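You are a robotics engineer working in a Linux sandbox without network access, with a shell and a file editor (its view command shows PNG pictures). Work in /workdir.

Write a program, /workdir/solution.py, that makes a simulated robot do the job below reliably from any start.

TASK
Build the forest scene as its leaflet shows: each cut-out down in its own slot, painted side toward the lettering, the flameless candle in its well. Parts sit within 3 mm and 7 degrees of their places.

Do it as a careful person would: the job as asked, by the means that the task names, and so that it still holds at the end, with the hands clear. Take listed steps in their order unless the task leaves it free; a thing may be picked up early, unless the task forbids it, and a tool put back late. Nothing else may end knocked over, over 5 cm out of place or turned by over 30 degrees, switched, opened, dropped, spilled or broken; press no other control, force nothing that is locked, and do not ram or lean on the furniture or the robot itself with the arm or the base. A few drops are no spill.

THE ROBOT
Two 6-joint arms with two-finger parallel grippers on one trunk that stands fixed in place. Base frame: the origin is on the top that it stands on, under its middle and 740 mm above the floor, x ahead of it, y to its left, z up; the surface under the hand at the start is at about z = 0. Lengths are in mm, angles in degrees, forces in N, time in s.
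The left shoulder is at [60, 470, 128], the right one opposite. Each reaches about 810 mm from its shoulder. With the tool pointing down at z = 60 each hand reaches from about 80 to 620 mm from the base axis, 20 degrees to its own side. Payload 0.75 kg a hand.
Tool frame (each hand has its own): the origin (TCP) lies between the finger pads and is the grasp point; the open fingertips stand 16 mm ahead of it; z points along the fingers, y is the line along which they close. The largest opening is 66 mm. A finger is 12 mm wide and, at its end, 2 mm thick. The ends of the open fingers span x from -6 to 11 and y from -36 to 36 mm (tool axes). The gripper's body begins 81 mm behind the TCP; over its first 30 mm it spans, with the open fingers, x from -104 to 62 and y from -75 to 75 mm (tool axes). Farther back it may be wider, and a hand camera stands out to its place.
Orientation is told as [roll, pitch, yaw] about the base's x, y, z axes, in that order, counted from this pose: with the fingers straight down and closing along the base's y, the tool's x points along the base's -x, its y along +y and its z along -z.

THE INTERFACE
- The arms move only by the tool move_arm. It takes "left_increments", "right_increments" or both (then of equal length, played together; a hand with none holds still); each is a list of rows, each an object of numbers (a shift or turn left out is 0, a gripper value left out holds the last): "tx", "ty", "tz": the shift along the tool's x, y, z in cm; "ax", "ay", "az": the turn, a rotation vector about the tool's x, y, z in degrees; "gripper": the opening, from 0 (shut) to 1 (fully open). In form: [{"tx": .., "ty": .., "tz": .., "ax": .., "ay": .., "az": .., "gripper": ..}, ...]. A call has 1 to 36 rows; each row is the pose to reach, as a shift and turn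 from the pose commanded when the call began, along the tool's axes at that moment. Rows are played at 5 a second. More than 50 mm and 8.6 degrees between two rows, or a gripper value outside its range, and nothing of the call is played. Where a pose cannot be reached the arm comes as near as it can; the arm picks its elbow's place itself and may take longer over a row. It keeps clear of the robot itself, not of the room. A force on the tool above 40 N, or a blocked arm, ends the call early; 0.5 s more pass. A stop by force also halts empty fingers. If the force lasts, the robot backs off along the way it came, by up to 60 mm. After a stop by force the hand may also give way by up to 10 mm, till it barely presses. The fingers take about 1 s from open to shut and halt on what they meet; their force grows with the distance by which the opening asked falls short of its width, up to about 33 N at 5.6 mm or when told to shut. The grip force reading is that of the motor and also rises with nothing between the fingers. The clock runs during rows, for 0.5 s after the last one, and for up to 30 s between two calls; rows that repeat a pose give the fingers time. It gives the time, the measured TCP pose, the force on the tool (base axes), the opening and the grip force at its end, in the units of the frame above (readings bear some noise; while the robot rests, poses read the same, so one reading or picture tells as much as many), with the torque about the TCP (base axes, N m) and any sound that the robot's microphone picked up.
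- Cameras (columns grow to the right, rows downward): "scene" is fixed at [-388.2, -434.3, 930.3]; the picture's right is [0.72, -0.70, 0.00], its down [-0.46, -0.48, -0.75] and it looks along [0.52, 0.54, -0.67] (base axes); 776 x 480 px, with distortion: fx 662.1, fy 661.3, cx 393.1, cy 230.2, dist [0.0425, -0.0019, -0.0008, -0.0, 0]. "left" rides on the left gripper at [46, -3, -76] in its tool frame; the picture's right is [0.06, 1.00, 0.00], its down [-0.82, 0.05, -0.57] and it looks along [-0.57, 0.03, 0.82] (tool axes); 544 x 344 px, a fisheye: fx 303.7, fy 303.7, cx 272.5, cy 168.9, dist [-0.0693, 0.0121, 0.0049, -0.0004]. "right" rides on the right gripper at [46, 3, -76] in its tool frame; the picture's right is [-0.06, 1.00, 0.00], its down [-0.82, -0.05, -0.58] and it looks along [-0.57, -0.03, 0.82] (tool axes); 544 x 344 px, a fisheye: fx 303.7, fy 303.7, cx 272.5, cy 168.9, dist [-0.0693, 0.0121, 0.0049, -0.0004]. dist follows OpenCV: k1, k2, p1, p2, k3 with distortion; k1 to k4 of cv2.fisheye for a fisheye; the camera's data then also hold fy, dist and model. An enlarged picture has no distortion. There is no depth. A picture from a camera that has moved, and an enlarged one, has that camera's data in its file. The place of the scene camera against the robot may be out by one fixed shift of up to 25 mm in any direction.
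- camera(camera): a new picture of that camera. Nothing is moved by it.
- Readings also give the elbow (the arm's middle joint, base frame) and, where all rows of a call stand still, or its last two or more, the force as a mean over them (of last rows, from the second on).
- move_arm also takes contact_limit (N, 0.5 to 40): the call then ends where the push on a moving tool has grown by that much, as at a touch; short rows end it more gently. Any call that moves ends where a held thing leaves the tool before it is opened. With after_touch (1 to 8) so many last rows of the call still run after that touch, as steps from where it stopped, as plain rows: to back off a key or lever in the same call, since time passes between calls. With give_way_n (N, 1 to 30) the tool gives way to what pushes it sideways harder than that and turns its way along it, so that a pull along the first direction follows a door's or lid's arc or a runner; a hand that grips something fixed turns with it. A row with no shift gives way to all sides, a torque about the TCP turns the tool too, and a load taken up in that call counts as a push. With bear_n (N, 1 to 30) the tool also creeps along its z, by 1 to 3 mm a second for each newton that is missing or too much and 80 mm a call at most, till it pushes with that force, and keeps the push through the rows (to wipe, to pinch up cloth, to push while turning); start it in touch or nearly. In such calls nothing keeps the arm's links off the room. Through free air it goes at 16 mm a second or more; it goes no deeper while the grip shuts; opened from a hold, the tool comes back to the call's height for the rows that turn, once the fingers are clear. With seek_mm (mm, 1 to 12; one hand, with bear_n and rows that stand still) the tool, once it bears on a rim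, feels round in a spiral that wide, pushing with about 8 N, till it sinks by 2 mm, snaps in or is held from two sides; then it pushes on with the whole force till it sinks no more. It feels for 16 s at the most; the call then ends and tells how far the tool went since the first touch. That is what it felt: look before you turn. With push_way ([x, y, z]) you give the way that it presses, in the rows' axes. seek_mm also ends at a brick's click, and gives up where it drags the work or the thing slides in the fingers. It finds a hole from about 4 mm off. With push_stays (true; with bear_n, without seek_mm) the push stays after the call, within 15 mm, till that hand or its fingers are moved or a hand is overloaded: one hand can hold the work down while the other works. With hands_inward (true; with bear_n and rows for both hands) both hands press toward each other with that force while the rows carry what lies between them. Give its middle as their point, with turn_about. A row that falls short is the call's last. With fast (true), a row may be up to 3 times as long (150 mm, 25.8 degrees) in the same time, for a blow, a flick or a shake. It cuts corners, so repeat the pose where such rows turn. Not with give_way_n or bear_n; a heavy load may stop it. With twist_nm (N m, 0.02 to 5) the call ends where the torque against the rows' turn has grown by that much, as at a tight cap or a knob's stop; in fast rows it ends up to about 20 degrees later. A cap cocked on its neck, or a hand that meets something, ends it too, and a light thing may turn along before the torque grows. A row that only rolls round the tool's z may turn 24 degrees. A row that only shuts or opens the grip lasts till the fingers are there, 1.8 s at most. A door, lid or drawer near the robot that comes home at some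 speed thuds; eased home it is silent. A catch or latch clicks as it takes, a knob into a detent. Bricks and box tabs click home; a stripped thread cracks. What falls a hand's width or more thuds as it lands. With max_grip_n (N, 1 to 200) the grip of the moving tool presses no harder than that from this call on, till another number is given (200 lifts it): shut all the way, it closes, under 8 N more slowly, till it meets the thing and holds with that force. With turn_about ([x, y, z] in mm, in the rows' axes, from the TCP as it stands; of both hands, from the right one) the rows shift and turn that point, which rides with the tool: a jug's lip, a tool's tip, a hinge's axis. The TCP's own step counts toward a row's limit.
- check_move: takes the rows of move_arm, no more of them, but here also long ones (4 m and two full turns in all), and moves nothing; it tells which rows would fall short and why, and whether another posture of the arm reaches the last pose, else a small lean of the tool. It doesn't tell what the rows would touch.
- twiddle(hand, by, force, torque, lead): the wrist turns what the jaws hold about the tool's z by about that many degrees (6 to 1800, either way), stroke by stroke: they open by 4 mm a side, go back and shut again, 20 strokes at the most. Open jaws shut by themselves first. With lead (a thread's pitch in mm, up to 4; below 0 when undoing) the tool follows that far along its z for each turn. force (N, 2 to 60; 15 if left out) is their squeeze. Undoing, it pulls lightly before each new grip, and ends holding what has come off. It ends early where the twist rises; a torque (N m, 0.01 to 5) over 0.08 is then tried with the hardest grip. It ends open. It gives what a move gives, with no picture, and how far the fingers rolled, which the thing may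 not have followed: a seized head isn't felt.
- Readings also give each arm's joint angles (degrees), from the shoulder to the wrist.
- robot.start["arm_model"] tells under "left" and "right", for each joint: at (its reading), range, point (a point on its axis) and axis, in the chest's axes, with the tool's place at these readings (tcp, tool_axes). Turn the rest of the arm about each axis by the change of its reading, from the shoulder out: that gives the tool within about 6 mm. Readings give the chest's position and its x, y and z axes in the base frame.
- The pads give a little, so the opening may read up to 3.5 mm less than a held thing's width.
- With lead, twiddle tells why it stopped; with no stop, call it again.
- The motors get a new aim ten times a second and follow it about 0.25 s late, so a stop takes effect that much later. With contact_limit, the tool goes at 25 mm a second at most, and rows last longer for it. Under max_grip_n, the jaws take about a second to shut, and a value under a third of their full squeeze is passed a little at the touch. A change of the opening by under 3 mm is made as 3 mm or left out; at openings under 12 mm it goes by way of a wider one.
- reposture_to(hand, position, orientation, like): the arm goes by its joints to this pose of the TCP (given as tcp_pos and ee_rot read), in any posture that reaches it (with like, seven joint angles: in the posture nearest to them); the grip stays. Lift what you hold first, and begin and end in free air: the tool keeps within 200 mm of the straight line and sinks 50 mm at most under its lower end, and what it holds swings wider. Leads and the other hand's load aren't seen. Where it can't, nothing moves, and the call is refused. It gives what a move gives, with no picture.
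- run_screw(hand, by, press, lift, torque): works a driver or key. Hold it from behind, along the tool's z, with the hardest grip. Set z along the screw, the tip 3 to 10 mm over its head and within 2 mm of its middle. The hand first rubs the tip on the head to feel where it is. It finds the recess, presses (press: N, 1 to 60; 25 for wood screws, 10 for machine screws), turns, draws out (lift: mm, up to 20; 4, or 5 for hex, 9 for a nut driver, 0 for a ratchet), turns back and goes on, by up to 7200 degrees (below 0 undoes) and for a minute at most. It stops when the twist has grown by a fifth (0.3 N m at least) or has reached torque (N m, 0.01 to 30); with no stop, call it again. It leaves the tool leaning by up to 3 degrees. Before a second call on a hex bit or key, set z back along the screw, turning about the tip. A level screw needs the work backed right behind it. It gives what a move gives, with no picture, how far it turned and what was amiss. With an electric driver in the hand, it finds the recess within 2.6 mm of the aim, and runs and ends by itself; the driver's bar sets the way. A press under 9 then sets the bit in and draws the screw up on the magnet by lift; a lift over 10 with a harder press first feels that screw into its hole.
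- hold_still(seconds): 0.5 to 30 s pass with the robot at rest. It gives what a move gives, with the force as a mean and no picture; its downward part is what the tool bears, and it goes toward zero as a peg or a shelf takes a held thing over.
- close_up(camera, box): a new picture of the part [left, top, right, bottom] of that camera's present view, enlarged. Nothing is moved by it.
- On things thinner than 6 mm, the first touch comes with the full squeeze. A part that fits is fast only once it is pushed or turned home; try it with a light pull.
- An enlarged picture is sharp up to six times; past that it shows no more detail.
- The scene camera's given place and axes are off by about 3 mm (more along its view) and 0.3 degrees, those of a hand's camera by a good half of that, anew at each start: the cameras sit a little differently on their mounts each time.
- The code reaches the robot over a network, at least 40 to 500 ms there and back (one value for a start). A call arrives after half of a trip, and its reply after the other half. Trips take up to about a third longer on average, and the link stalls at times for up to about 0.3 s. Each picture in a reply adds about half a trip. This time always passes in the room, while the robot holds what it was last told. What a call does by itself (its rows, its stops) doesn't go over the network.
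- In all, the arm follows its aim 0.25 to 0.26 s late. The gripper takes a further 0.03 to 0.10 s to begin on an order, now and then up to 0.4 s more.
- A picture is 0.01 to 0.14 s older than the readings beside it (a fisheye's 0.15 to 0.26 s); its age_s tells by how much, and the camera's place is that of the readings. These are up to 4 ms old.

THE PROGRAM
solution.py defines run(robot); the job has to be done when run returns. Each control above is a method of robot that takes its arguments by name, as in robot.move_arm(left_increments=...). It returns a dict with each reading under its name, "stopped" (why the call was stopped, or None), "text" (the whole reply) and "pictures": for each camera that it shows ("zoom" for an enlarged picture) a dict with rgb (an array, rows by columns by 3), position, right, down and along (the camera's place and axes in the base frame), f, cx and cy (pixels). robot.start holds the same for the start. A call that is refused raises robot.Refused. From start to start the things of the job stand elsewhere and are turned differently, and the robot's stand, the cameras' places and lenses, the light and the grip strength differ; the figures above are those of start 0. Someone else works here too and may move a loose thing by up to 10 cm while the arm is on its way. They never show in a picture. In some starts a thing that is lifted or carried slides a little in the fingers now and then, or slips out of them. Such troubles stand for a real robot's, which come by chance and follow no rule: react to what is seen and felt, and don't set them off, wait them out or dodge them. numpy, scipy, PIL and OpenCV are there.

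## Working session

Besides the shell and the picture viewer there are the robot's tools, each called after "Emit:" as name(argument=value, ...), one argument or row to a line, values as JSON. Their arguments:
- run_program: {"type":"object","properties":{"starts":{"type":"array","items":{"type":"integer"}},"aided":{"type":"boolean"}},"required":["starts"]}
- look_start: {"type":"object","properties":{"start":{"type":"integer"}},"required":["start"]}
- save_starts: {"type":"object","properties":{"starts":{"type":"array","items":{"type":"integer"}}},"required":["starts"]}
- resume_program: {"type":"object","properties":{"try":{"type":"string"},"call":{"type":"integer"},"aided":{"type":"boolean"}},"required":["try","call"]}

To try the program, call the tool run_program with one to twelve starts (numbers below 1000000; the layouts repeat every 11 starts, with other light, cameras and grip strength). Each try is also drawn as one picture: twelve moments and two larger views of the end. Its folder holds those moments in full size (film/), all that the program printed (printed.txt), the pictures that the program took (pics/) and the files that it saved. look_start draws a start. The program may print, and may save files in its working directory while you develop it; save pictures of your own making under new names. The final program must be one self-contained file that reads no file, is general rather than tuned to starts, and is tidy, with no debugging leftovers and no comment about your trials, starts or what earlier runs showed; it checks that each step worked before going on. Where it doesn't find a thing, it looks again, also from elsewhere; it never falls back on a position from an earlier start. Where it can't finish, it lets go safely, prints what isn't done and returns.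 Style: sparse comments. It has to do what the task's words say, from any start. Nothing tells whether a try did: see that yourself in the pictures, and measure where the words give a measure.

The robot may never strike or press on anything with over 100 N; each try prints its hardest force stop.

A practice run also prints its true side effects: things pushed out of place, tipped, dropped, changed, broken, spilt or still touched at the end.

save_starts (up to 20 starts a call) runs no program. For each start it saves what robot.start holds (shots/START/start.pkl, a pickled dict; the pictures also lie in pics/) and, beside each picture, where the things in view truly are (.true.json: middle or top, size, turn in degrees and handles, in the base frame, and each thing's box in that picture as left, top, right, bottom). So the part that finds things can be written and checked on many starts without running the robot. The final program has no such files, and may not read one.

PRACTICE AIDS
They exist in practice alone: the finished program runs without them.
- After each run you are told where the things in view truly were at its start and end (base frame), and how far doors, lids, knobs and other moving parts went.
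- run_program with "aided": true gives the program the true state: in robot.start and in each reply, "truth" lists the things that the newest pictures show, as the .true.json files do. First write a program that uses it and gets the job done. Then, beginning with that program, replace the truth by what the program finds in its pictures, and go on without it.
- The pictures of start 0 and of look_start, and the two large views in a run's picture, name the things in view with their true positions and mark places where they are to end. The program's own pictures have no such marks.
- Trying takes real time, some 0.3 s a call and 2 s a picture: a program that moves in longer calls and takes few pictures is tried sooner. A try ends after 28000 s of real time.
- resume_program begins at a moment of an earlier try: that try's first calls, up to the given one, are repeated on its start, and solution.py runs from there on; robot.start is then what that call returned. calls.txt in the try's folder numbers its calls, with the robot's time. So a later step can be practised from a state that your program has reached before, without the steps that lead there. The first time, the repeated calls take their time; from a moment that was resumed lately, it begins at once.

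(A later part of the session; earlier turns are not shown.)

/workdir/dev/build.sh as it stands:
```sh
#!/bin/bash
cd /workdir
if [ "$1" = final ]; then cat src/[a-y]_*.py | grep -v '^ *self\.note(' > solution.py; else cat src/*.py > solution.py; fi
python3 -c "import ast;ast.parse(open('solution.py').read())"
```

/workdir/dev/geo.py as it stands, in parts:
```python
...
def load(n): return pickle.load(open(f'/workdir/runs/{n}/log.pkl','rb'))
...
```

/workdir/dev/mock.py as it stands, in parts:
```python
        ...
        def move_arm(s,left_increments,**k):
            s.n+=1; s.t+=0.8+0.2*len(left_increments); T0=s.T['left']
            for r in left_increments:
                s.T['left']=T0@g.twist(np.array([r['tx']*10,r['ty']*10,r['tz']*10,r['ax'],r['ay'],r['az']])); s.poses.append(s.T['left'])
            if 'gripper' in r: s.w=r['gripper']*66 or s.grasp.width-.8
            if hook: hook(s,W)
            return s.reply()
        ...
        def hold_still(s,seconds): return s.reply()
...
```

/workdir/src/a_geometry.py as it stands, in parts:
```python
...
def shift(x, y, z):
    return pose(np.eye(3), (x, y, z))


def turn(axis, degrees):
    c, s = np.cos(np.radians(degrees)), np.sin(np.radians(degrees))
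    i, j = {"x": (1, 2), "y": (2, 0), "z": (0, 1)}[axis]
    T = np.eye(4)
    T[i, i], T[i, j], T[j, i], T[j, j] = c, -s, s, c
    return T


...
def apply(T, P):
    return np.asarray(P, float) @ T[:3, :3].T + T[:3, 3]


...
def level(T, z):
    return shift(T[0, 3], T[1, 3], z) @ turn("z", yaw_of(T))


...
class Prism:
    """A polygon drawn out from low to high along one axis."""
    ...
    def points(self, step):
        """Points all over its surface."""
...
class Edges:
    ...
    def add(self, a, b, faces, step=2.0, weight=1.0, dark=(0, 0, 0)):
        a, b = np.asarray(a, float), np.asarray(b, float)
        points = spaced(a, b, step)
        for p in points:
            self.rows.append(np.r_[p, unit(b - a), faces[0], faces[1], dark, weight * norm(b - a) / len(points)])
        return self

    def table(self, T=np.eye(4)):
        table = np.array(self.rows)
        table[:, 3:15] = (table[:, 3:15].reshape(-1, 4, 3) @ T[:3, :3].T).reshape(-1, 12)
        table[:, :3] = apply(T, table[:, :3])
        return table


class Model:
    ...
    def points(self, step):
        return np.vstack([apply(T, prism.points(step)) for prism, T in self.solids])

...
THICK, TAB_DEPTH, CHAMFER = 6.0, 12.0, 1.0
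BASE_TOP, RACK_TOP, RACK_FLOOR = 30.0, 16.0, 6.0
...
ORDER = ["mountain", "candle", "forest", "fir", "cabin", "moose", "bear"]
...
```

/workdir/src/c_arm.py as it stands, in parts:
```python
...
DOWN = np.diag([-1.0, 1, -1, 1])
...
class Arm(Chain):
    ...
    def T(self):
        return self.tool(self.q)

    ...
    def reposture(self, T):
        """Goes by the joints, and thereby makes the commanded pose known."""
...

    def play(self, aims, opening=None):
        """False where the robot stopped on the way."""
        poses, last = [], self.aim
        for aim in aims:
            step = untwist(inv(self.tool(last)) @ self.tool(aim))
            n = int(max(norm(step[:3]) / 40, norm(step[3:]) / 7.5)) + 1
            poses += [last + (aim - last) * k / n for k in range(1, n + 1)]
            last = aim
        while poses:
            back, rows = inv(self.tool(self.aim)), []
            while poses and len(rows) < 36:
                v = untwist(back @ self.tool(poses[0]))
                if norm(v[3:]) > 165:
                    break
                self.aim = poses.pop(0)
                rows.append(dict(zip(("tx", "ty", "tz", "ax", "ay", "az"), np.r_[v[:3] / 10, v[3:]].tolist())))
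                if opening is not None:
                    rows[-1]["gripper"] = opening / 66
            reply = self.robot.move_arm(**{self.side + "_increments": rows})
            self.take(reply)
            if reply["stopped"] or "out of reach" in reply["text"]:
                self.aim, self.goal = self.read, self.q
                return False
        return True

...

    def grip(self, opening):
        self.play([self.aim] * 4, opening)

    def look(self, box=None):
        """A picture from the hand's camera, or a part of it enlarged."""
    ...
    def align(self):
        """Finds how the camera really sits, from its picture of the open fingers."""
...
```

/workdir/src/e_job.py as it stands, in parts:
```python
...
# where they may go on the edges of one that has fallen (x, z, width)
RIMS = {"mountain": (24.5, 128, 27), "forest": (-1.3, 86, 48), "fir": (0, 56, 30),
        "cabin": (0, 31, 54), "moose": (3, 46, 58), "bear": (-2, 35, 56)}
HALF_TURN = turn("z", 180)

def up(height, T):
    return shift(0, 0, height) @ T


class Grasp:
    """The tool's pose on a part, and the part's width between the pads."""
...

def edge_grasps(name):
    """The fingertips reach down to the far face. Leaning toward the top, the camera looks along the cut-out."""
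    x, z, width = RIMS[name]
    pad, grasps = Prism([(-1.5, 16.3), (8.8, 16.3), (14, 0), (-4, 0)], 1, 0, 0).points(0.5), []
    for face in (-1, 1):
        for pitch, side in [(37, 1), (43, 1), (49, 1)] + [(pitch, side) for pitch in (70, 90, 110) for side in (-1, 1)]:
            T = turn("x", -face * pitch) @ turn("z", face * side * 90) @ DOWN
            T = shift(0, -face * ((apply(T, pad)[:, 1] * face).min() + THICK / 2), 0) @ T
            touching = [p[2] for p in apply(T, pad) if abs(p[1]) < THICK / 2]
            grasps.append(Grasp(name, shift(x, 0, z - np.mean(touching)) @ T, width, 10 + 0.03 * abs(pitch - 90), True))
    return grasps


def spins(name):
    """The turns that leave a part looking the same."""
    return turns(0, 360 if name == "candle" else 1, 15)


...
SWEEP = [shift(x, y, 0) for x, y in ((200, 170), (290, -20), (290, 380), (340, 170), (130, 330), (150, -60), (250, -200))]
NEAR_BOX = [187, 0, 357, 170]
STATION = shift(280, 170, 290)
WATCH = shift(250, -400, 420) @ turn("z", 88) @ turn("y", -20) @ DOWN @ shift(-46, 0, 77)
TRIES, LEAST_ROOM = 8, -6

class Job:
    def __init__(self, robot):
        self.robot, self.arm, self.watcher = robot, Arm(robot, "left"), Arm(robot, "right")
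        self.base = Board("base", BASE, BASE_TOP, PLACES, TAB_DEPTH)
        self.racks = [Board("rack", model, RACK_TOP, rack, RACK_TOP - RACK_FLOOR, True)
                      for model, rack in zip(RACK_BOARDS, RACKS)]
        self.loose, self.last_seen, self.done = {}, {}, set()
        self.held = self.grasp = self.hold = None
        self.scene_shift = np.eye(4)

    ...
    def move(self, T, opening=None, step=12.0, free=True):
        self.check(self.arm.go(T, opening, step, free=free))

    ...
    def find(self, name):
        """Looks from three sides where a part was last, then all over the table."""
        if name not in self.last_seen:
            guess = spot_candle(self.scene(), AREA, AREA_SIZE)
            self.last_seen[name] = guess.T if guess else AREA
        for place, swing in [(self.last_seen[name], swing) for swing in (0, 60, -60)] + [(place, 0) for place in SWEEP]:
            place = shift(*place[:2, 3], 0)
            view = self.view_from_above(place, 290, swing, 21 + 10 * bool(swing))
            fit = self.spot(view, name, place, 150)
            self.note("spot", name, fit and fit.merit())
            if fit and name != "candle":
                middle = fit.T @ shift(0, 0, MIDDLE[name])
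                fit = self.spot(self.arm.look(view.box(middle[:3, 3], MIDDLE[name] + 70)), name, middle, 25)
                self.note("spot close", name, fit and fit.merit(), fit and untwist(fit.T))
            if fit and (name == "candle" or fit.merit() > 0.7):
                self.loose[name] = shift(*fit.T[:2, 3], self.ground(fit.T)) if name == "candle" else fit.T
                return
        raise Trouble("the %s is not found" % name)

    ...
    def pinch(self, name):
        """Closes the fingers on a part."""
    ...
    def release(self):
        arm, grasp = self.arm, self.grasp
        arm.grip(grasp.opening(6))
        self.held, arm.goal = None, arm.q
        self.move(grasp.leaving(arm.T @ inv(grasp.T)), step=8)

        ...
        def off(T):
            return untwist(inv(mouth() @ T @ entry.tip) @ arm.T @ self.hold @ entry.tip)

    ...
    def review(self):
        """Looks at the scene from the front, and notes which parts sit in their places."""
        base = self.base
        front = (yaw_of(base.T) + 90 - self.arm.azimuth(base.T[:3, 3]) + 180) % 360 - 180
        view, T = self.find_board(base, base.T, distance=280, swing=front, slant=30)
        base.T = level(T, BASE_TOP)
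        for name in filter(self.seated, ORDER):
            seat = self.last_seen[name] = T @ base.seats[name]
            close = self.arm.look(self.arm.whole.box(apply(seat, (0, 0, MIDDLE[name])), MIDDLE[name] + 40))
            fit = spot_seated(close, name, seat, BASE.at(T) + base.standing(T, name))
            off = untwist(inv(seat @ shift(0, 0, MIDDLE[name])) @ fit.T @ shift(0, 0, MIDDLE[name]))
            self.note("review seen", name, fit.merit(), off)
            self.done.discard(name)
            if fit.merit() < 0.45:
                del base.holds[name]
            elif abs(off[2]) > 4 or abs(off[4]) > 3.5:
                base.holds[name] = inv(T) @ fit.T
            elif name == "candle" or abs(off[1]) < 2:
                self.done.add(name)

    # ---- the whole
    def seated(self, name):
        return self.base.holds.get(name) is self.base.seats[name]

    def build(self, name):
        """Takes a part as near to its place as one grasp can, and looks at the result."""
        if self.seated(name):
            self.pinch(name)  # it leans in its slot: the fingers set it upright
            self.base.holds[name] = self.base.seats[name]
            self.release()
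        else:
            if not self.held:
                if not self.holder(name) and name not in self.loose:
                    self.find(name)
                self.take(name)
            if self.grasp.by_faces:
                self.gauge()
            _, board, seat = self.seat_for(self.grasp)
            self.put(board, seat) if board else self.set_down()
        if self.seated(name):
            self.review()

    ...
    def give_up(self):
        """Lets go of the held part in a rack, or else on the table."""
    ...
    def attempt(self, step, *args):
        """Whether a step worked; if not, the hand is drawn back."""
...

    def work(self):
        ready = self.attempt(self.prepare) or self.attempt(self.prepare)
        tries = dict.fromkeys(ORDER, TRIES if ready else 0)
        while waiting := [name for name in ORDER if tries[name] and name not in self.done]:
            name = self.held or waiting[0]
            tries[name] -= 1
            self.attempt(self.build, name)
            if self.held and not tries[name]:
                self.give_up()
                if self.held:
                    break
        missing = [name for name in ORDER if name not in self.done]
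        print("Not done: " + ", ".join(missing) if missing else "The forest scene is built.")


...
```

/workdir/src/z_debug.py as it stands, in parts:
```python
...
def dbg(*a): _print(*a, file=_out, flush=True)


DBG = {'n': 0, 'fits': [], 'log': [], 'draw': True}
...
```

```bash
cd /workdir && ls runs/027_start4/pics | sed -n '1,90p' | grep png | tr '\n' ' '; cat > dev/truth.py <<'EOF'
import sys,pickle,glob,numpy as np
d=sorted(glob.glob(f'/workdir/runs/{sys.argv[1]}'))[0]; log=pickle.load(open(d+'/log.pkl','rb')); a,b=int(sys.argv[3]),int(sys.argv[4])
for i,(n,k,o) in enumerate(log):
    if a<=i<=b and not isinstance(o,str):
        t=[x for x in o.get('truth',[]) if sys.argv[2] in x['name'] and 'leaflet' not in x['name']]
        print(i,n,k.get('camera',len(k.get('left_increments',[]))),o.get('left_tcp_pos',''),o.get('left_ee_rot',''),o.get('left_width',''),o.get('left_ft_force',''),*[(x['centre'],x['yaw'],x['tilt'],x['foot_top_z']) for x in t])
EOF
python3 dev/truth.py 027_start4 mountain 54 77
```

```text
000_left.png 000_right.png 000_scene.png 004_left.png 005_scene.png 008_left.png 009_zoom.png 012_left.png 013_zoom.png 016_left.png 017_zoom.png 020_left.png 021_zoom.png 024_left.png 026_left.png 033_right.png 034_zoom.png 035_zoom.png 038_left.png 039_zoom.png 049_left.png 050_zoom.png 054_left.png 056_left.png 065_left.png 066_zoom.png 071_left.png 073_left.png 081_left.png 082_zoom.png 086_left.png 088_left.png 096_left.png 097_zoom.png 1000_left.png 1002_left.png 1004_left.png 1006_left.png 1008_left.png 1010_left.png 1012_left.png 1014_left.png 1016_left.png 1018_left.png 101_left.png 54 move_arm 2 [309.6, 311.9, 72.5] [-0.6, 9.9, 49.9] 38.9 [1.1, -1.9, 6.1] ([247.0, 274.0, 29.0], -37.0, 100, [14.0, 45.0])
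55 camera left     ([247.0, 274.0, 29.0], -37.0, 100, [14.0, 45.0])
56 move_arm 5 [306.5, 311.0, 42.2] [0.2, 10.8, 50.2] 38.9 [2.5, -0.9, 6.0] ([247.0, 274.0, 29.0], -37.0, 100, [14.0, 45.0])
57 camera left     ([247.0, 274.0, 29.0], -37.0, 100, [14.0, 45.0])
58 move_arm 5 [303.4, 307.7, 31.6] [-0.2, 10.7, 50.0] 38.9 [2.9, 0.4, 6.8] ([247.0, 274.0, 29.0], -37.0, 100, [14.0, 45.0])
59 move_arm 4 [303.7, 307.7, 30.8] [-0.2, 10.6, 50.0] 0.0 [1.5, 0.4, 6.2] ([231.0, 256.0, 33.0], -39.0, 90, [30.0, 36.0])
60 move_arm 4 [303.6, 307.7, 30.8] [-0.1, 10.6, 50.0] 6.0 [0.8, 0.7, 4.9] ([231.0, 256.0, 33.0], -39.0, 90, [30.0, 36.0])
61 move_arm 13 [302.1, 308.1, 199.8] [-0.1, 10.5, 49.4] 6.0 [0.0, -1.4, -8.1] ([231.0, 256.0, 33.0], -39.0, 90, [30.0, 36.0])
62 reposture_to 0 [300.5, 308.9, 200.8] [0.4, 10.7, 49.4] 6.0 [-9.4, 3.9, -6.1] ([231.0, 256.0, 33.0], -39.0, 90, [30.0, 36.0])
63 move_arm 30 [176.4, 267.9, 202.6] [0.0, -0.6, -62.5] 66.0 [5.7, -8.5, 3.9] ([231.0, 256.0, 33.0], -39.0, 90, [30.0, 36.0])
64 camera left     ([231.0, 256.0, 33.0], -39.0, 90, [30.0, 36.0])
65 close_up left     ([231.0, 256.0, 33.0], -39.0, 90, [30.0, 36.0])
66 move_arm 33 [289.2, 288.4, 90.3] [2.8, -40.5, -133.6] 38.9 [-0.3, -0.8, 6.1] ([231.0, 256.0, 33.0], -39.0, 90, [30.0, 36.0])
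67 camera left     ([231.0, 256.0, 33.0], -39.0, 90, [30.0, 36.0])
68 move_arm 5 [287.4, 288.1, 58.7] [2.4, -40.1, -133.1] 38.9 [3.0, 0.2, 6.3] ([231.0, 256.0, 33.0], -39.0, 90, [30.0, 36.0])
69 camera left     ([231.0, 256.0, 33.0], -39.0, 90, [30.0, 36.0])
70 move_arm 5 [286.8, 286.9, 45.7] [1.9, -39.2, -132.9] 38.9 [2.4, 0.5, 6.4] ([231.0, 256.0, 33.0], -39.0, 90, [30.0, 36.0])
71 move_arm 4 [286.8, 286.9, 45.7] [1.8, -39.2, -132.9] 0.0 [1.2, 0.6, 6.2] ([228.0, 256.0, 34.0], -39.0, 98, [20.0, 47.0])
72 move_arm 4 [286.8, 286.9, 45.7] [1.8, -39.2, -132.9] 6.0 [1.9, 0.5, 5.2] ([229.0, 256.0, 34.0], -40.0, 98, [20.0, 47.0])
73 move_arm 12 [285.0, 287.2, 201.5] [1.6, -39.3, -133.3] 6.0 [-0.1, -2.2, -8.9] ([228.0, 255.0, 33.0], -40.0, 90, [30.0, 36.0])
74 reposture_to 0 [283.5, 287.9, 202.4] [0.9, -39.5, -132.9] 6.0 [-8.0, 1.6, -5.0] ([228.0, 255.0, 33.0], -40.0, 90, [30.0, 36.0])
75 move_arm 26 [161.7, 251.7, 202.6] [0.2, -0.2, -66.9] 66.0 [1.5, -1.4, 6.6] ([228.0, 255.0, 33.0], -40.0, 90, [30.0, 36.0])
76 camera left     ([228.0, 255.0, 33.0], -40.0, 90, [30.0, 36.0])
77 close_up left     ([228.0, 255.0, 33.0], -40.0, 90, [30.0, 36.0])
```

```bash
cd /workdir && for s in 1 2; do echo "== $s"; grep -v '^   fit' runs/027_start$s/debug.txt | awk '/LET GO/{p=1} p{print; if(/review seen/) exit}' | sed 's/ base \[.*//; s/  */ /g' | cut -c1-170; done
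```

```text
== 1
[39] LET GO mountain [ 91.46 161.20 135.57] [178.51 -4.30 -31.77] F [0, -2, 6] 
[41] TROUBLE the arm was stopped on its way F [1, -2, 6] 
[47] gauge seen 0.92 1.0 [ 4.32 0.03 -20.90 0.01 -3.93 -0.00] F [-9, 12, -12] T -150 -112 foot 138 tilt 4
[50] board base 0.85 F [6, -13, 9] 
[53] hold 0.93 [ 0.00 -0.01 0.00 0.04 0.00 0.16] F [0, 0, 6] 
[53] at 18 [ -1.87 -2.58 23.05 1.03 0.32 0.28] F [0, 0, 6] T -4 -4 foot 22 tilt 5
[61] hold 0.95 [ 0.00 -0.03 0.00 0.03 0.00 0.13] F [2, -8, -1] 
[61] seen [ 0.05 0.03 2.16 -0.01 -0.26 0.07] F [2, -8, -1] T -3 0 foot 1 tilt 5
[62] push [ -0.40 0.93 -0.53 0.12 -0.08 0.09] F [0, -1, 6] 
[63] push [ 1.29 0.23 0.91 0.07 -0.19 -0.09] F [-4, 12, -3] 
[64] push [ 0.09 0.93 -0.62 0.11 -0.12 -0.25] F [2, -14, 2] 
[66] hold 0.96 [ -0.00 0.01 0.00 0.03 -0.00 0.13] F [2, -14, 2] 
[67] push [ -0.23 2.39 1.97 0.45 0.13 -0.14] F [0, 1, 9] 
[67] home seen [ -0.23 2.39 1.97 0.45 0.13 -0.14] F [0, 1, 9] T 0 1 foot -12 tilt 0
[72] board base 0.81 F [5, -10, 4] 
[73] review seen mountain 0.83 [ 0.12 -4.44 0.10 3.60 0.02 -0.03] F [5, -10, 4] T 0 -5 foot -12 tilt 4
== 2
[97] LET GO forest [217.53 200.15 240.57] [-179.42 20.17 3.04] F [10, -11, 6] 
[99] TROUBLE the forest has slipped out of the fingers F [7, -10, 4] 
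[104] spot forest None F [2, 0, 8] 
[106] spot forest None F [-1, 11, -6] 
[108] spot forest None F [-7, 4, -3] 
[110] spot forest None F [6, -8, 4] 
[112] spot forest None F [-11, 21, -10] 
[114] spot forest None F [9, -5, 7] 
[116] spot forest None F [-8, 11, -5] 
[118] spot forest None F [6, -6, 6] 
[120] spot forest None F [-3, 21, -7] 
[122] spot forest None F [1, -5, 7] 
[122] TROUBLE the forest is not found F [1, -5, 7] 
[127] spot forest None F [1, -2, 7] 
[129] spot forest None F [-2, 8, -4] 
[131] spot forest 0.79 F [-7, 5, -4] 
[132] spot close forest 0.85 [208.85 201.46 23.36 12.88 1.07 -176.60] F [-7, 5, -4] 
[132] ==== forest grasp [-41.87 0.00 70.53] [ 0.00 -36.00 0.00] cpu 0.3 F [-7, 5, -4] 
[134] measure forest 0.99 [ 2.35 -0.17 -0.65 0.45 -0.06 -0.41] F [3, -2, 6] 
[136] measure forest 0.88 [ 0.83 -0.05 0.16 -0.54 0.46 -0.37] F [1, -1, 7] 
[138] pinched 5.3 [ 0.83 -0.61 -0.03 0.08 -0.05 0.04] F [3, -1, 7] 
[143] gauge seen 0.95 1.0 [ 1.15 -0.00 0.35 -0.00 -0.53 -0.00] F [11, -13, 11] T -53 31 foot 149 tilt 35
[146] board base 0.81 F [6, -12, 11] 
[149] hold 0.67 [ 0.00 0.39 0.00 0.11 0.00 -0.08] F [1, -2, 6] 
[149] at 18 [ -4.17 2.41 24.34 0.25 0.04 0.50] F [1, -2, 6] T -2 -0 foot 16 tilt 11
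[156] hold 0.76 [ -0.00 0.44 -0.00 0.19 0.00 -0.10] F [11, -12, 0] 
[156] seen [ 0.54 -0.12 0.91 0.29 0.19 0.23] F [11, -12, 0] T 2 -1 foot -7 tilt 11
[157] push [ -0.07 -0.32 0.20 0.04 -0.04 -0.14] F [0, -1, 5] 
[158] push [ -0.19 0.10 -0.78 -0.29 -0.20 0.14] F [13, -10, -1] 
[159] push [ 1.74 0.29 0.23 -0.02 -0.12 -0.27] F [-14, 8, -1] 
[161] hold 0.77 [ -0.00 0.36 -0.00 0.13 0.00 -0.08] F [-14, 8, -1] 
[162] push [ 1.01 0.20 2.26 0.07 -0.03 0.07] F [-2, 3, 9] 
[162] home seen [ 1.01 0.20 2.26 0.07 -0.03 0.07] F [-2, 3, 9] T 0 -1 foot -12 tilt 0
[167] board base 0.91 F [-1, 1, 5] 
[168] review seen mountain 0.86 [ -0.28 0.05 0.03 0.07 0.02 -0.00] F [-1, 1, 5] T -0 0 foot -12 tilt 0
```

```bash
cd /workdir && for s in 5; do echo "== $s"; grep -v '^   fit' runs/027_start$s/debug.txt | awk '/LET GO/{p=1} p{print; if(/review seen/) exit}' | sed 's/ base \[.*//; s/  */ /g' | cut -c1-250; done; grep '!!' runs/027_start5/debug.txt | cut -c1-300
```

```text
== 5
[140] LET GO fir [225.05 161.80 287.78] [-179.88 -0.12 42.94] F [9, -14, 9] 
[142] TROUBLE the fir has slipped out of the fingers F [1, 0, 0] 
[147] spot fir 0.87 F [7, -11, 6] 
[148] spot close fir 0.89 [279.07 253.28 5.02 58.21 84.39 83.69] F [7, -11, 6] 
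[148] ==== fir grasp ('edges', array([ 0.00, -1.00, -0.00]), array([ -0.00, -0.00, 1.00])) cpu 0.2 F [7, -11, 6] 
[150] measure fir 0.95 [ -1.70 -2.06 0.81 -2.58 -0.14 0.44] F [2, -2, 7] 
[152] measure fir 0.97 [ 0.02 -0.22 -0.27 0.03 -0.01 -0.02] F [3, 0, 7] 
[154] pinched 29.8 [ -0.11 0.53 -0.95 0.01 0.08 0.22] F [0, 0, 6] 
[158] !! stopped in row 1 (left hand): the force on the tool passed its limit at 46 N (the readings are from after the stop); the commanded pose is now the measured one ['stops so far: 1, the hardest at 46 N', 'stopped in row 1 (left hand): the force
[159] ==== fir grasp ('edges', array([ 0.00, -0.75, -0.66]), array([ -0.00, -0.66, 0.75])) cpu 0.3 F [-1, 0, -10] 
[161] measure fir 0.2 [ 0.27 -1.26 -1.72 -3.44 0.21 3.15] F [4, -1, 5] 
[161] TROUBLE the fir is not where it was F [4, -1, 5] 
[166] spot fir 0.84 F [0, 0, 8] 
[167] spot close fir 0.84 [318.52 220.54 2.49 -88.06 -6.63 4.99] F [0, 0, 8] 
[167] ==== fir grasp ('edges', array([ 0.00, 0.75, -0.66]), array([ -0.00, 0.66, 0.75])) cpu 0.3 F [0, 0, 8] 
[169] measure fir 0.96 [ -3.07 1.00 0.15 -0.21 0.76 1.75] F [3, 2, 6] 
[171] measure fir 0.98 [ 0.09 0.13 -0.36 -0.40 0.15 0.18] F [3, -1, 7] 
[173] pinched 29.9 [ 0.40 0.39 0.08 -0.12 0.10 -0.07] F [-1, 2, 8] 
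[177] board base 0.81 F [-2, 11, -9] 
[180] hold 0.97 [ -4.35 -0.08 0.61 0.75 4.50 0.25] F [-2, -2, 6] 
[180] at 18 [ -6.20 -2.31 21.64 0.99 5.87 0.71] F [-2, -2, 6] T -9 -2 foot 18 tilt 7
[188] hold 0.98 [ -4.58 -1.15 0.81 -0.28 4.63 0.32] F [1, 2, -6] 
[188] seen [ -0.75 -0.14 1.89 -0.76 0.31 -0.16] F [1, 2, -6] T -8 1 foot -3 tilt 13
[189] push [ -0.07 -1.31 1.45 -0.47 -0.27 0.09] F [4, 14, 10] 
[190] push [ 3.03 -0.94 0.45 -0.37 -0.64 0.25] F [-2, -14, -2] 
[191] push [ 1.55 -0.75 0.16 -0.16 -0.67 -0.13] F [5, 8, 0] 
[193] hold 0.96 [ -3.97 -0.68 1.38 0.52 4.22 -0.23] F [5, 8, 0] 
[194] push [ -1.66 0.51 4.66 0.71 -0.28 -0.12] F [-5, -3, 21] 
[194] home seen [ -1.66 0.51 4.66 0.71 -0.28 -0.12] F [-5, -3, 21] T -0 1 foot -12 tilt 2
[196] TROUBLE there is no free way for the hand F [8, 13, 1] 
[199] ==== fir grasp [ -0.51 0.00 88.72] [ 0.00 -27.00 0.00] cpu 0.9 F [5, 13, -4] 
[205] pinched 5.4 [ -0.83 -0.95 0.07 0.21 -0.12 0.29] F [0, 0, 9] 
[210] board base 0.93 F [0, -2, 6] 
[211] review seen mountain 0.84 [ -0.07 -0.26 0.02 0.22 -0.11 0.01] F [0, -2, 6] T -0 -0 foot -12 tilt 0
[158] !! stopped in row 1 (left hand): the force on the tool passed its limit at 46 N (the readings are from after the stop); the commanded pose is now the measured one ['stops so far: 1, the hardest at 46 N', 'stopped in row 1 (left hand): the force on the tool passed its limit at 46 N (the reading
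```

```bash
cd /workdir && python3 dev/truth.py 027_start5 fir 150 161; ls runs/027_start3/pics | grep png | tail -8
```

```text
150 camera left     ([321.0, 263.0, 3.0], 109.0, 90, [0.0, 6.0])
151 move_arm 5 [318.3, 268.6, 31.8] [-0.1, -0.2, -158.3] 41.5 [3.1, 0.1, 7.0] ([321.0, 263.0, 3.0], 109.0, 90, [0.0, 6.0])
152 camera left     ([321.0, 263.0, 3.0], 109.0, 90, [0.0, 6.0])
153 move_arm 6 [319.5, 267.4, 20.2] [-0.1, -0.2, -158.3] 41.5 [2.9, -1.5, 7.0] ([321.0, 263.0, 3.0], 109.0, 90, [0.0, 6.0])
154 move_arm 4 [319.5, 267.7, 19.9] [-0.3, 0.0, -158.2] 29.8 [-0.1, -0.1, 5.6] ([321.0, 263.0, 3.0], 109.0, 90, [0.0, 6.0])
155 move_arm 8 [318.7, 266.7, 52.0] [-0.2, 0.0, -158.4] 29.8 [-1.3, 2.8, -9.6] ([322.0, 263.0, 35.0], 115.0, 90, [32.0, 39.0])
156 move_arm 26 [298.7, 246.9, 43.2] [-0.5, -2.6, -148.8] 29.8 [2.3, -2.7, 6.5] ([301.0, 243.0, 26.0], 125.0, 92, [21.0, 31.0])
157 move_arm 12 [299.4, 248.3, 20.3] [-0.8, -2.2, -148.5] 27.0 [1.7, -0.9, 23.3] ([295.0, 240.0, 3.0], 144.0, 90, [0.0, 6.0])
158 move_arm 4 [299.9, 246.2, 20.8] [-0.3, -2.0, -148.7] 29.1 [0.7, -3.0, -0.8] ([296.0, 239.0, 3.0], 144.0, 90, [0.0, 6.0])
159 move_arm 8 [300.0, 245.1, 65.8] [0.3, -2.2, -148.9] 27.9 [-1.2, -0.1, -10.5] ([297.0, 238.0, 48.0], 142.0, 90, [45.0, 52.0])
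160 move_arm 31 [311.3, 247.7, 70.5] [1.1, -43.5, -149.7] 41.8 [4.1, -1.2, 5.4] ([303.0, 265.0, 3.0], 5.0, 90, [0.0, 6.0])
161 camera left     ([303.0, 265.0, 3.0], 5.0, 90, [0.0, 6.0])
306_zoom.png
308_left.png
309_zoom.png
318_left.png
320_left.png
321_zoom.png
324_left.png
325_zoom.png
```

```bash
cd /workdir && grep 'offset' runs/027_start4/debug.txt | tail -1 && python3 - <<'EOF'
p='/workdir/src/c_arm.py'; s=open(p).read()
s=s.replace("    def play(self, aims, opening=None):","    def play(self, aims, opening=None, **more):")
s=s.replace("""self.robot.move_arm(**{self.side + "_increments": rows})""","""self.robot.move_arm(**{self.side + "_increments": rows}, **more)""")
s=s.replace("""    def grip(self, opening):
        self.play([self.aim] * 4, opening)""","""    def grip(self, opening, force=200):
        self.play([self.aim] * (4 if force == 200 else 8), opening, max_grip_n=force)""")
open(p,'w').write(s)
EOF
cat > dev/x_wedge.py <<'EOF'


def _work(self):
    arm = self.arm
    self.watcher.reposture(WATCH); arm.reposture(up(20, arm.T)); arm.align()
    arm.offset = np.array(OFFSET); arm.goal = arm.q
    self.base.T = shift(177, 212, 30) @ turn('z', -38)
    self.racks[0].T, self.racks[1].T = shift(290, 400, 16) @ turn('z', -90), shift(290, 0, 16) @ turn('z', -90)
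    del self.racks[0].holds['mountain']
    self.last_seen['mountain'] = shift(231, 256, 33)
    grip, eg = arm.grip, edge_grasps
    for force, deeper in ((3, 0), (8, 0), (3, 9), (12, 9)):
        arm.grip = lambda o, f=200: grip(o, force if o == 0 else 200)
        def eg2(name):
            out = [g for g in eg(name) if abs(g.T[2, 2]) < 0.1]
            for g in out: g.T = g.T @ shift(0, 0, deeper)
            return out
        globals()['edge_grasps'] = eg2
        def step():
            self.find('mountain'); self.pinch('mountain')
            for k in range(3):
                self.note('seen', 'mountain', force, deeper, arm.width, DBG['truth']['mountain']['centre'])
                self.move(up(15, arm.T))
            self.robot.hold_still(seconds=10); arm.look()
            self.move(up(-45, arm.T))
            self.note('seen', 'mountain', force, deeper, arm.width, DBG['truth']['mountain']['centre'])
            self.release()
        self.attempt(step)
        dbg(DBG['truth']['mountain']['centre'])


Job.work = _work
EOF
```

```text
[17] offset [ -0.00   0.23  -0.01   0.13   0.16   2.24] ['[177.22 211.53  30.00] [  0.00   0.00 -38.17]', '[289.90 401.50  16.00] [  0.00   0.00 -90.54]', '[290.17  -0.99  16.00] [  0.00   0.00 -90.44]'] F [8, -4, 3] 
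```

```bash
cd /workdir && { cat src/*.py dev/x_wedge.py; echo "OFFSET = [0, 0.23, -0.01, 0.13, 0.16, 2.24]"; } > solution.py && sed -n 60,66p runs/027_start4/calls.txt
```

```text
60 197.5 s move_arm
61 200.9 s move_arm
62 201.9 s reposture_to
63 208.7 s move_arm
64 208.9 s camera
65 231.4 s close_up
66 251.6 s move_arm
```

Emit:
resume_program(
  try="027_start4",
  call=63,
  aided=true,
)

```text
start 4: the program ran to its end; ended at 462 s after 52 calls; force stops 1, the hardest at 47 N; side effects: none; picture: runs/028_start4/film.png
truly, at the start (base frame, mm): slotted scene base middle [177.0, 212.0, 15.0], turned -38.0 degrees; mountain cut-out middle [375.0, 400.0, 77.0], turned -90.0 degrees; forest cut-out middle [375.0, 0.0, 58.0], turned -90.0 degrees; fir cut-out middle [290.0, 30.0, 59.0], turned -90.0 degrees; cabin cut-out middle [290.0, 415.0, 45.0], turned -90.0 degrees; moose cut-out middle [205.0, -22.0, 41.0], turned -90.0 degrees; bear cut-out middle [205.0, 372.0, 30.0], turned -90.0 degrees; flameless candle middle [347.0, 166.0, 23.0], turned -108.0 degrees; brass thumb nut middle [250.0, -441.0, 124.0], turned -69.0 degrees; clamping flange middle [250.0, -441.0, 109.0], turned -90.0 degrees; tan bristle ring middle [250.0, -440.0, 94.0], turned -90.0 degrees; buff middle [250.0, -440.0, 76.0], turned -90.0 degrees; black bristle ring middle [250.0, -441.0, 58.0], turned -90.0 degrees; black bristle ring middle [250.0, -441.0, 40.0], turned -90.0 degrees; brushroll stand middle [250.0, -441.0, 65.0], turned -90.0 degrees; brushroll leaflet middle [544.0, -300.0, 133.0], turned -90.0 degrees
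truly, at the end (base frame, mm): slotted scene base middle [176.0, 212.0, 15.0], turned -38.0 degrees; mountain cut-out middle [171.0, 243.0, 33.0], turned -58.0 degrees; forest cut-out middle [375.0, 0.0, 58.0], turned -90.0 degrees; fir cut-out middle [290.0, 30.0, 59.0], turned -90.0 degrees; cabin cut-out middle [290.0, 415.0, 45.0], turned -90.0 degrees; moose cut-out middle [205.0, -22.0, 41.0], turned -90.0 degrees; bear cut-out middle [205.0, 372.0, 30.0], turned -90.0 degrees; flameless candle middle [347.0, 166.0, 23.0], turned -108.0 degrees; brass thumb nut middle [250.0, -441.0, 124.0], turned -69.0 degrees; clamping flange middle [250.0, -441.0, 109.0], turned -90.0 degrees; tan bristle ring middle [250.0, -440.0, 94.0], turned -90.0 degrees; buff middle [250.0, -440.0, 76.0], turned -90.0 degrees; black bristle ring middle [250.0, -441.0, 58.0], turned -90.0 degrees; forest scene leaflet middle [530.0, 173.0, 133.0], turned -90.0 degrees; black bristle ring middle [250.0, -441.0, 40.0], turned -90.0 degrees; frayed buff middle [255.0, -280.0, 9.0], turned -70.0 degrees
Trouble: the grip on the mountain failed
Trouble: the grip on the mountain failed
Trouble: the grip on the mountain failed
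Trouble: the grip on the mountain failed
```

```bash
cd /workdir && python3 - <<'EOF'
p='/workdir/src/c_arm.py'; s=open(p).read()
s=s.replace("    def play(self, aims, opening=None, **more):","    def play(self, aims, opening=None):")
s=s.replace("""self.robot.move_arm(**{self.side + "_increments": rows}, **more)""","""self.robot.move_arm(**{self.side + "_increments": rows})""")
s=s.replace("""    def grip(self, opening, force=200):
        self.play([self.aim] * (4 if force == 200 else 8), opening, max_grip_n=force)""","""    def grip(self, opening):
        self.play([self.aim] * 4, opening)""")
open(p,'w').write(s)
p='src/e_job.py'; s=open(p).read()
a=s.index('RIMS = {'); b=s.index('HALF_TURN =')
s=s[:a]+'''RIMS = {"mountain": [], "forest": [(-1.3, 86, 48)], "fir": [(0, 8, 30), (0, 56, 30)], "cabin": [(0, 31, 54)],
        "moose": [(0, 9, 54), (3, 46, 58)], "bear": [(0, 7, 46), (-2, 35, 56)]}
'''+s[b:]
a=s.index('def edge_grasps(name):'); b=s.index('def spins(name)')
s=s[:a]+'''def edge_grasps(name):
    """The fingertips reach down to the far face. Leaning toward the top, the camera looks along the cut-out."""
    pad, grasps = Prism([(-1.5, 16.3), (8.8, 16.3), (14, 0), (-4, 0)], 1, 0, 0).points(0.5), []
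    for face in (-1, 1):
        for pitch, side in [(37, 1), (43, 1), (49, 1)] + [(pitch, side) for pitch in (70, 90, 110) for side in (-1, 1)]:
            T = turn("x", -face * pitch) @ turn("z", face * side * 90) @ DOWN
            T = shift(0, -face * ((apply(T, pad)[:, 1] * face).min() + THICK / 2), 0) @ T
            T = up(-np.mean([p[2] for p in apply(T, pad) if abs(p[1]) < THICK / 2]), T)
            grasps += [Grasp(name, shift(x, 0, z) @ T, width, 10 + 4 * k + 0.03 * abs(pitch - 90), True)
                       for k, (x, z, width) in enumerate(RIMS[name])]
    return grasps


'''+s[b:]
s=s.replace("self.loose, self.last_seen, self.done = {}, {}, set()","self.loose, self.last_seen, self.done, self.leaning = {}, {}, set(), set()")
s=s.replace('''        base.T = level(T, BASE_TOP)
        for name in filter''','''        base.T, self.done, self.leaning = level(T, BASE_TOP), set(), set()
        for name in filter''')
s=s.replace('''            self.done.discard(name)
''','')
s=s.replace('''            elif name == "candle" or abs(off[1]) < 2:
                self.done.add(name)
''','''            else:
                (self.done if name == "candle" or abs(off[1]) < 2 else self.leaning).add(name)
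''')
s=s.replace('''        if self.seated(name):
            self.pinch(name)  # it leans in its slot: the fingers set it upright
            self.base.holds[name] = self.base.seats[name]
            self.release()
        else:
''','''        if name in self.leaning:
            self.leaning.remove(name)
            self.pinch(name)  # the fingers set it upright in its slot
            self.base.holds[name] = self.base.seats[name]
            self.release()
        elif not self.seated(name):
''')
s=s.replace('''        """Looks from three sides where a part was last, then all over the table."""''','''        """Looks from several sides where a part was last, then all over the table."""''')
s=s.replace("for swing in (0, 60, -60)] + [(place, 0) for place in SWEEP]:","for swing in SIDES] + [(place, 0) for place in SWEEP]:")
s=s.replace("21 + 10 * bool(swing)","21 + 16 * bool(swing)")
s=s.replace("NEAR_BOX = ","SIDES = (0, 50, -50, 120, -120)\nNEAR_BOX = ")
s=s.replace("TRIES, LEAST_ROOM = 8, -6","TRIES, MOST_TROUBLES, LEAST_ROOM = 8, 20, -6")
a=s.index("    def work(self):"); b=s.index("        missing = ")
s=s[:a]+'''    def work(self):
        ready = self.attempt(self.prepare) or self.attempt(self.prepare)
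        tries, troubles = dict.fromkeys(ORDER, TRIES if ready else 0), 0
        while troubles < MOST_TROUBLES and (waiting := [name for name in ORDER if tries[name] and name not in self.done]):
            name = self.held or waiting[0]
            tries[name] -= 1
            troubles += not self.attempt(self.build, name)
            if self.held and (not tries[name] or troubles == MOST_TROUBLES):
                self.give_up()
                if self.held:
                    break
'''+s[b:]
open(p,'w').write(s)
EOF
(ulimit -v 3000000; timeout 400 python3 dev/mock.py 2>&1 | tail -4); dev/build.sh
```

```text
The forest scene is built.
(136, 209, -50) ok 7 131 449 10.5
The forest scene is built.
(177, 212, -38) ok 7 134 465 10.5
```

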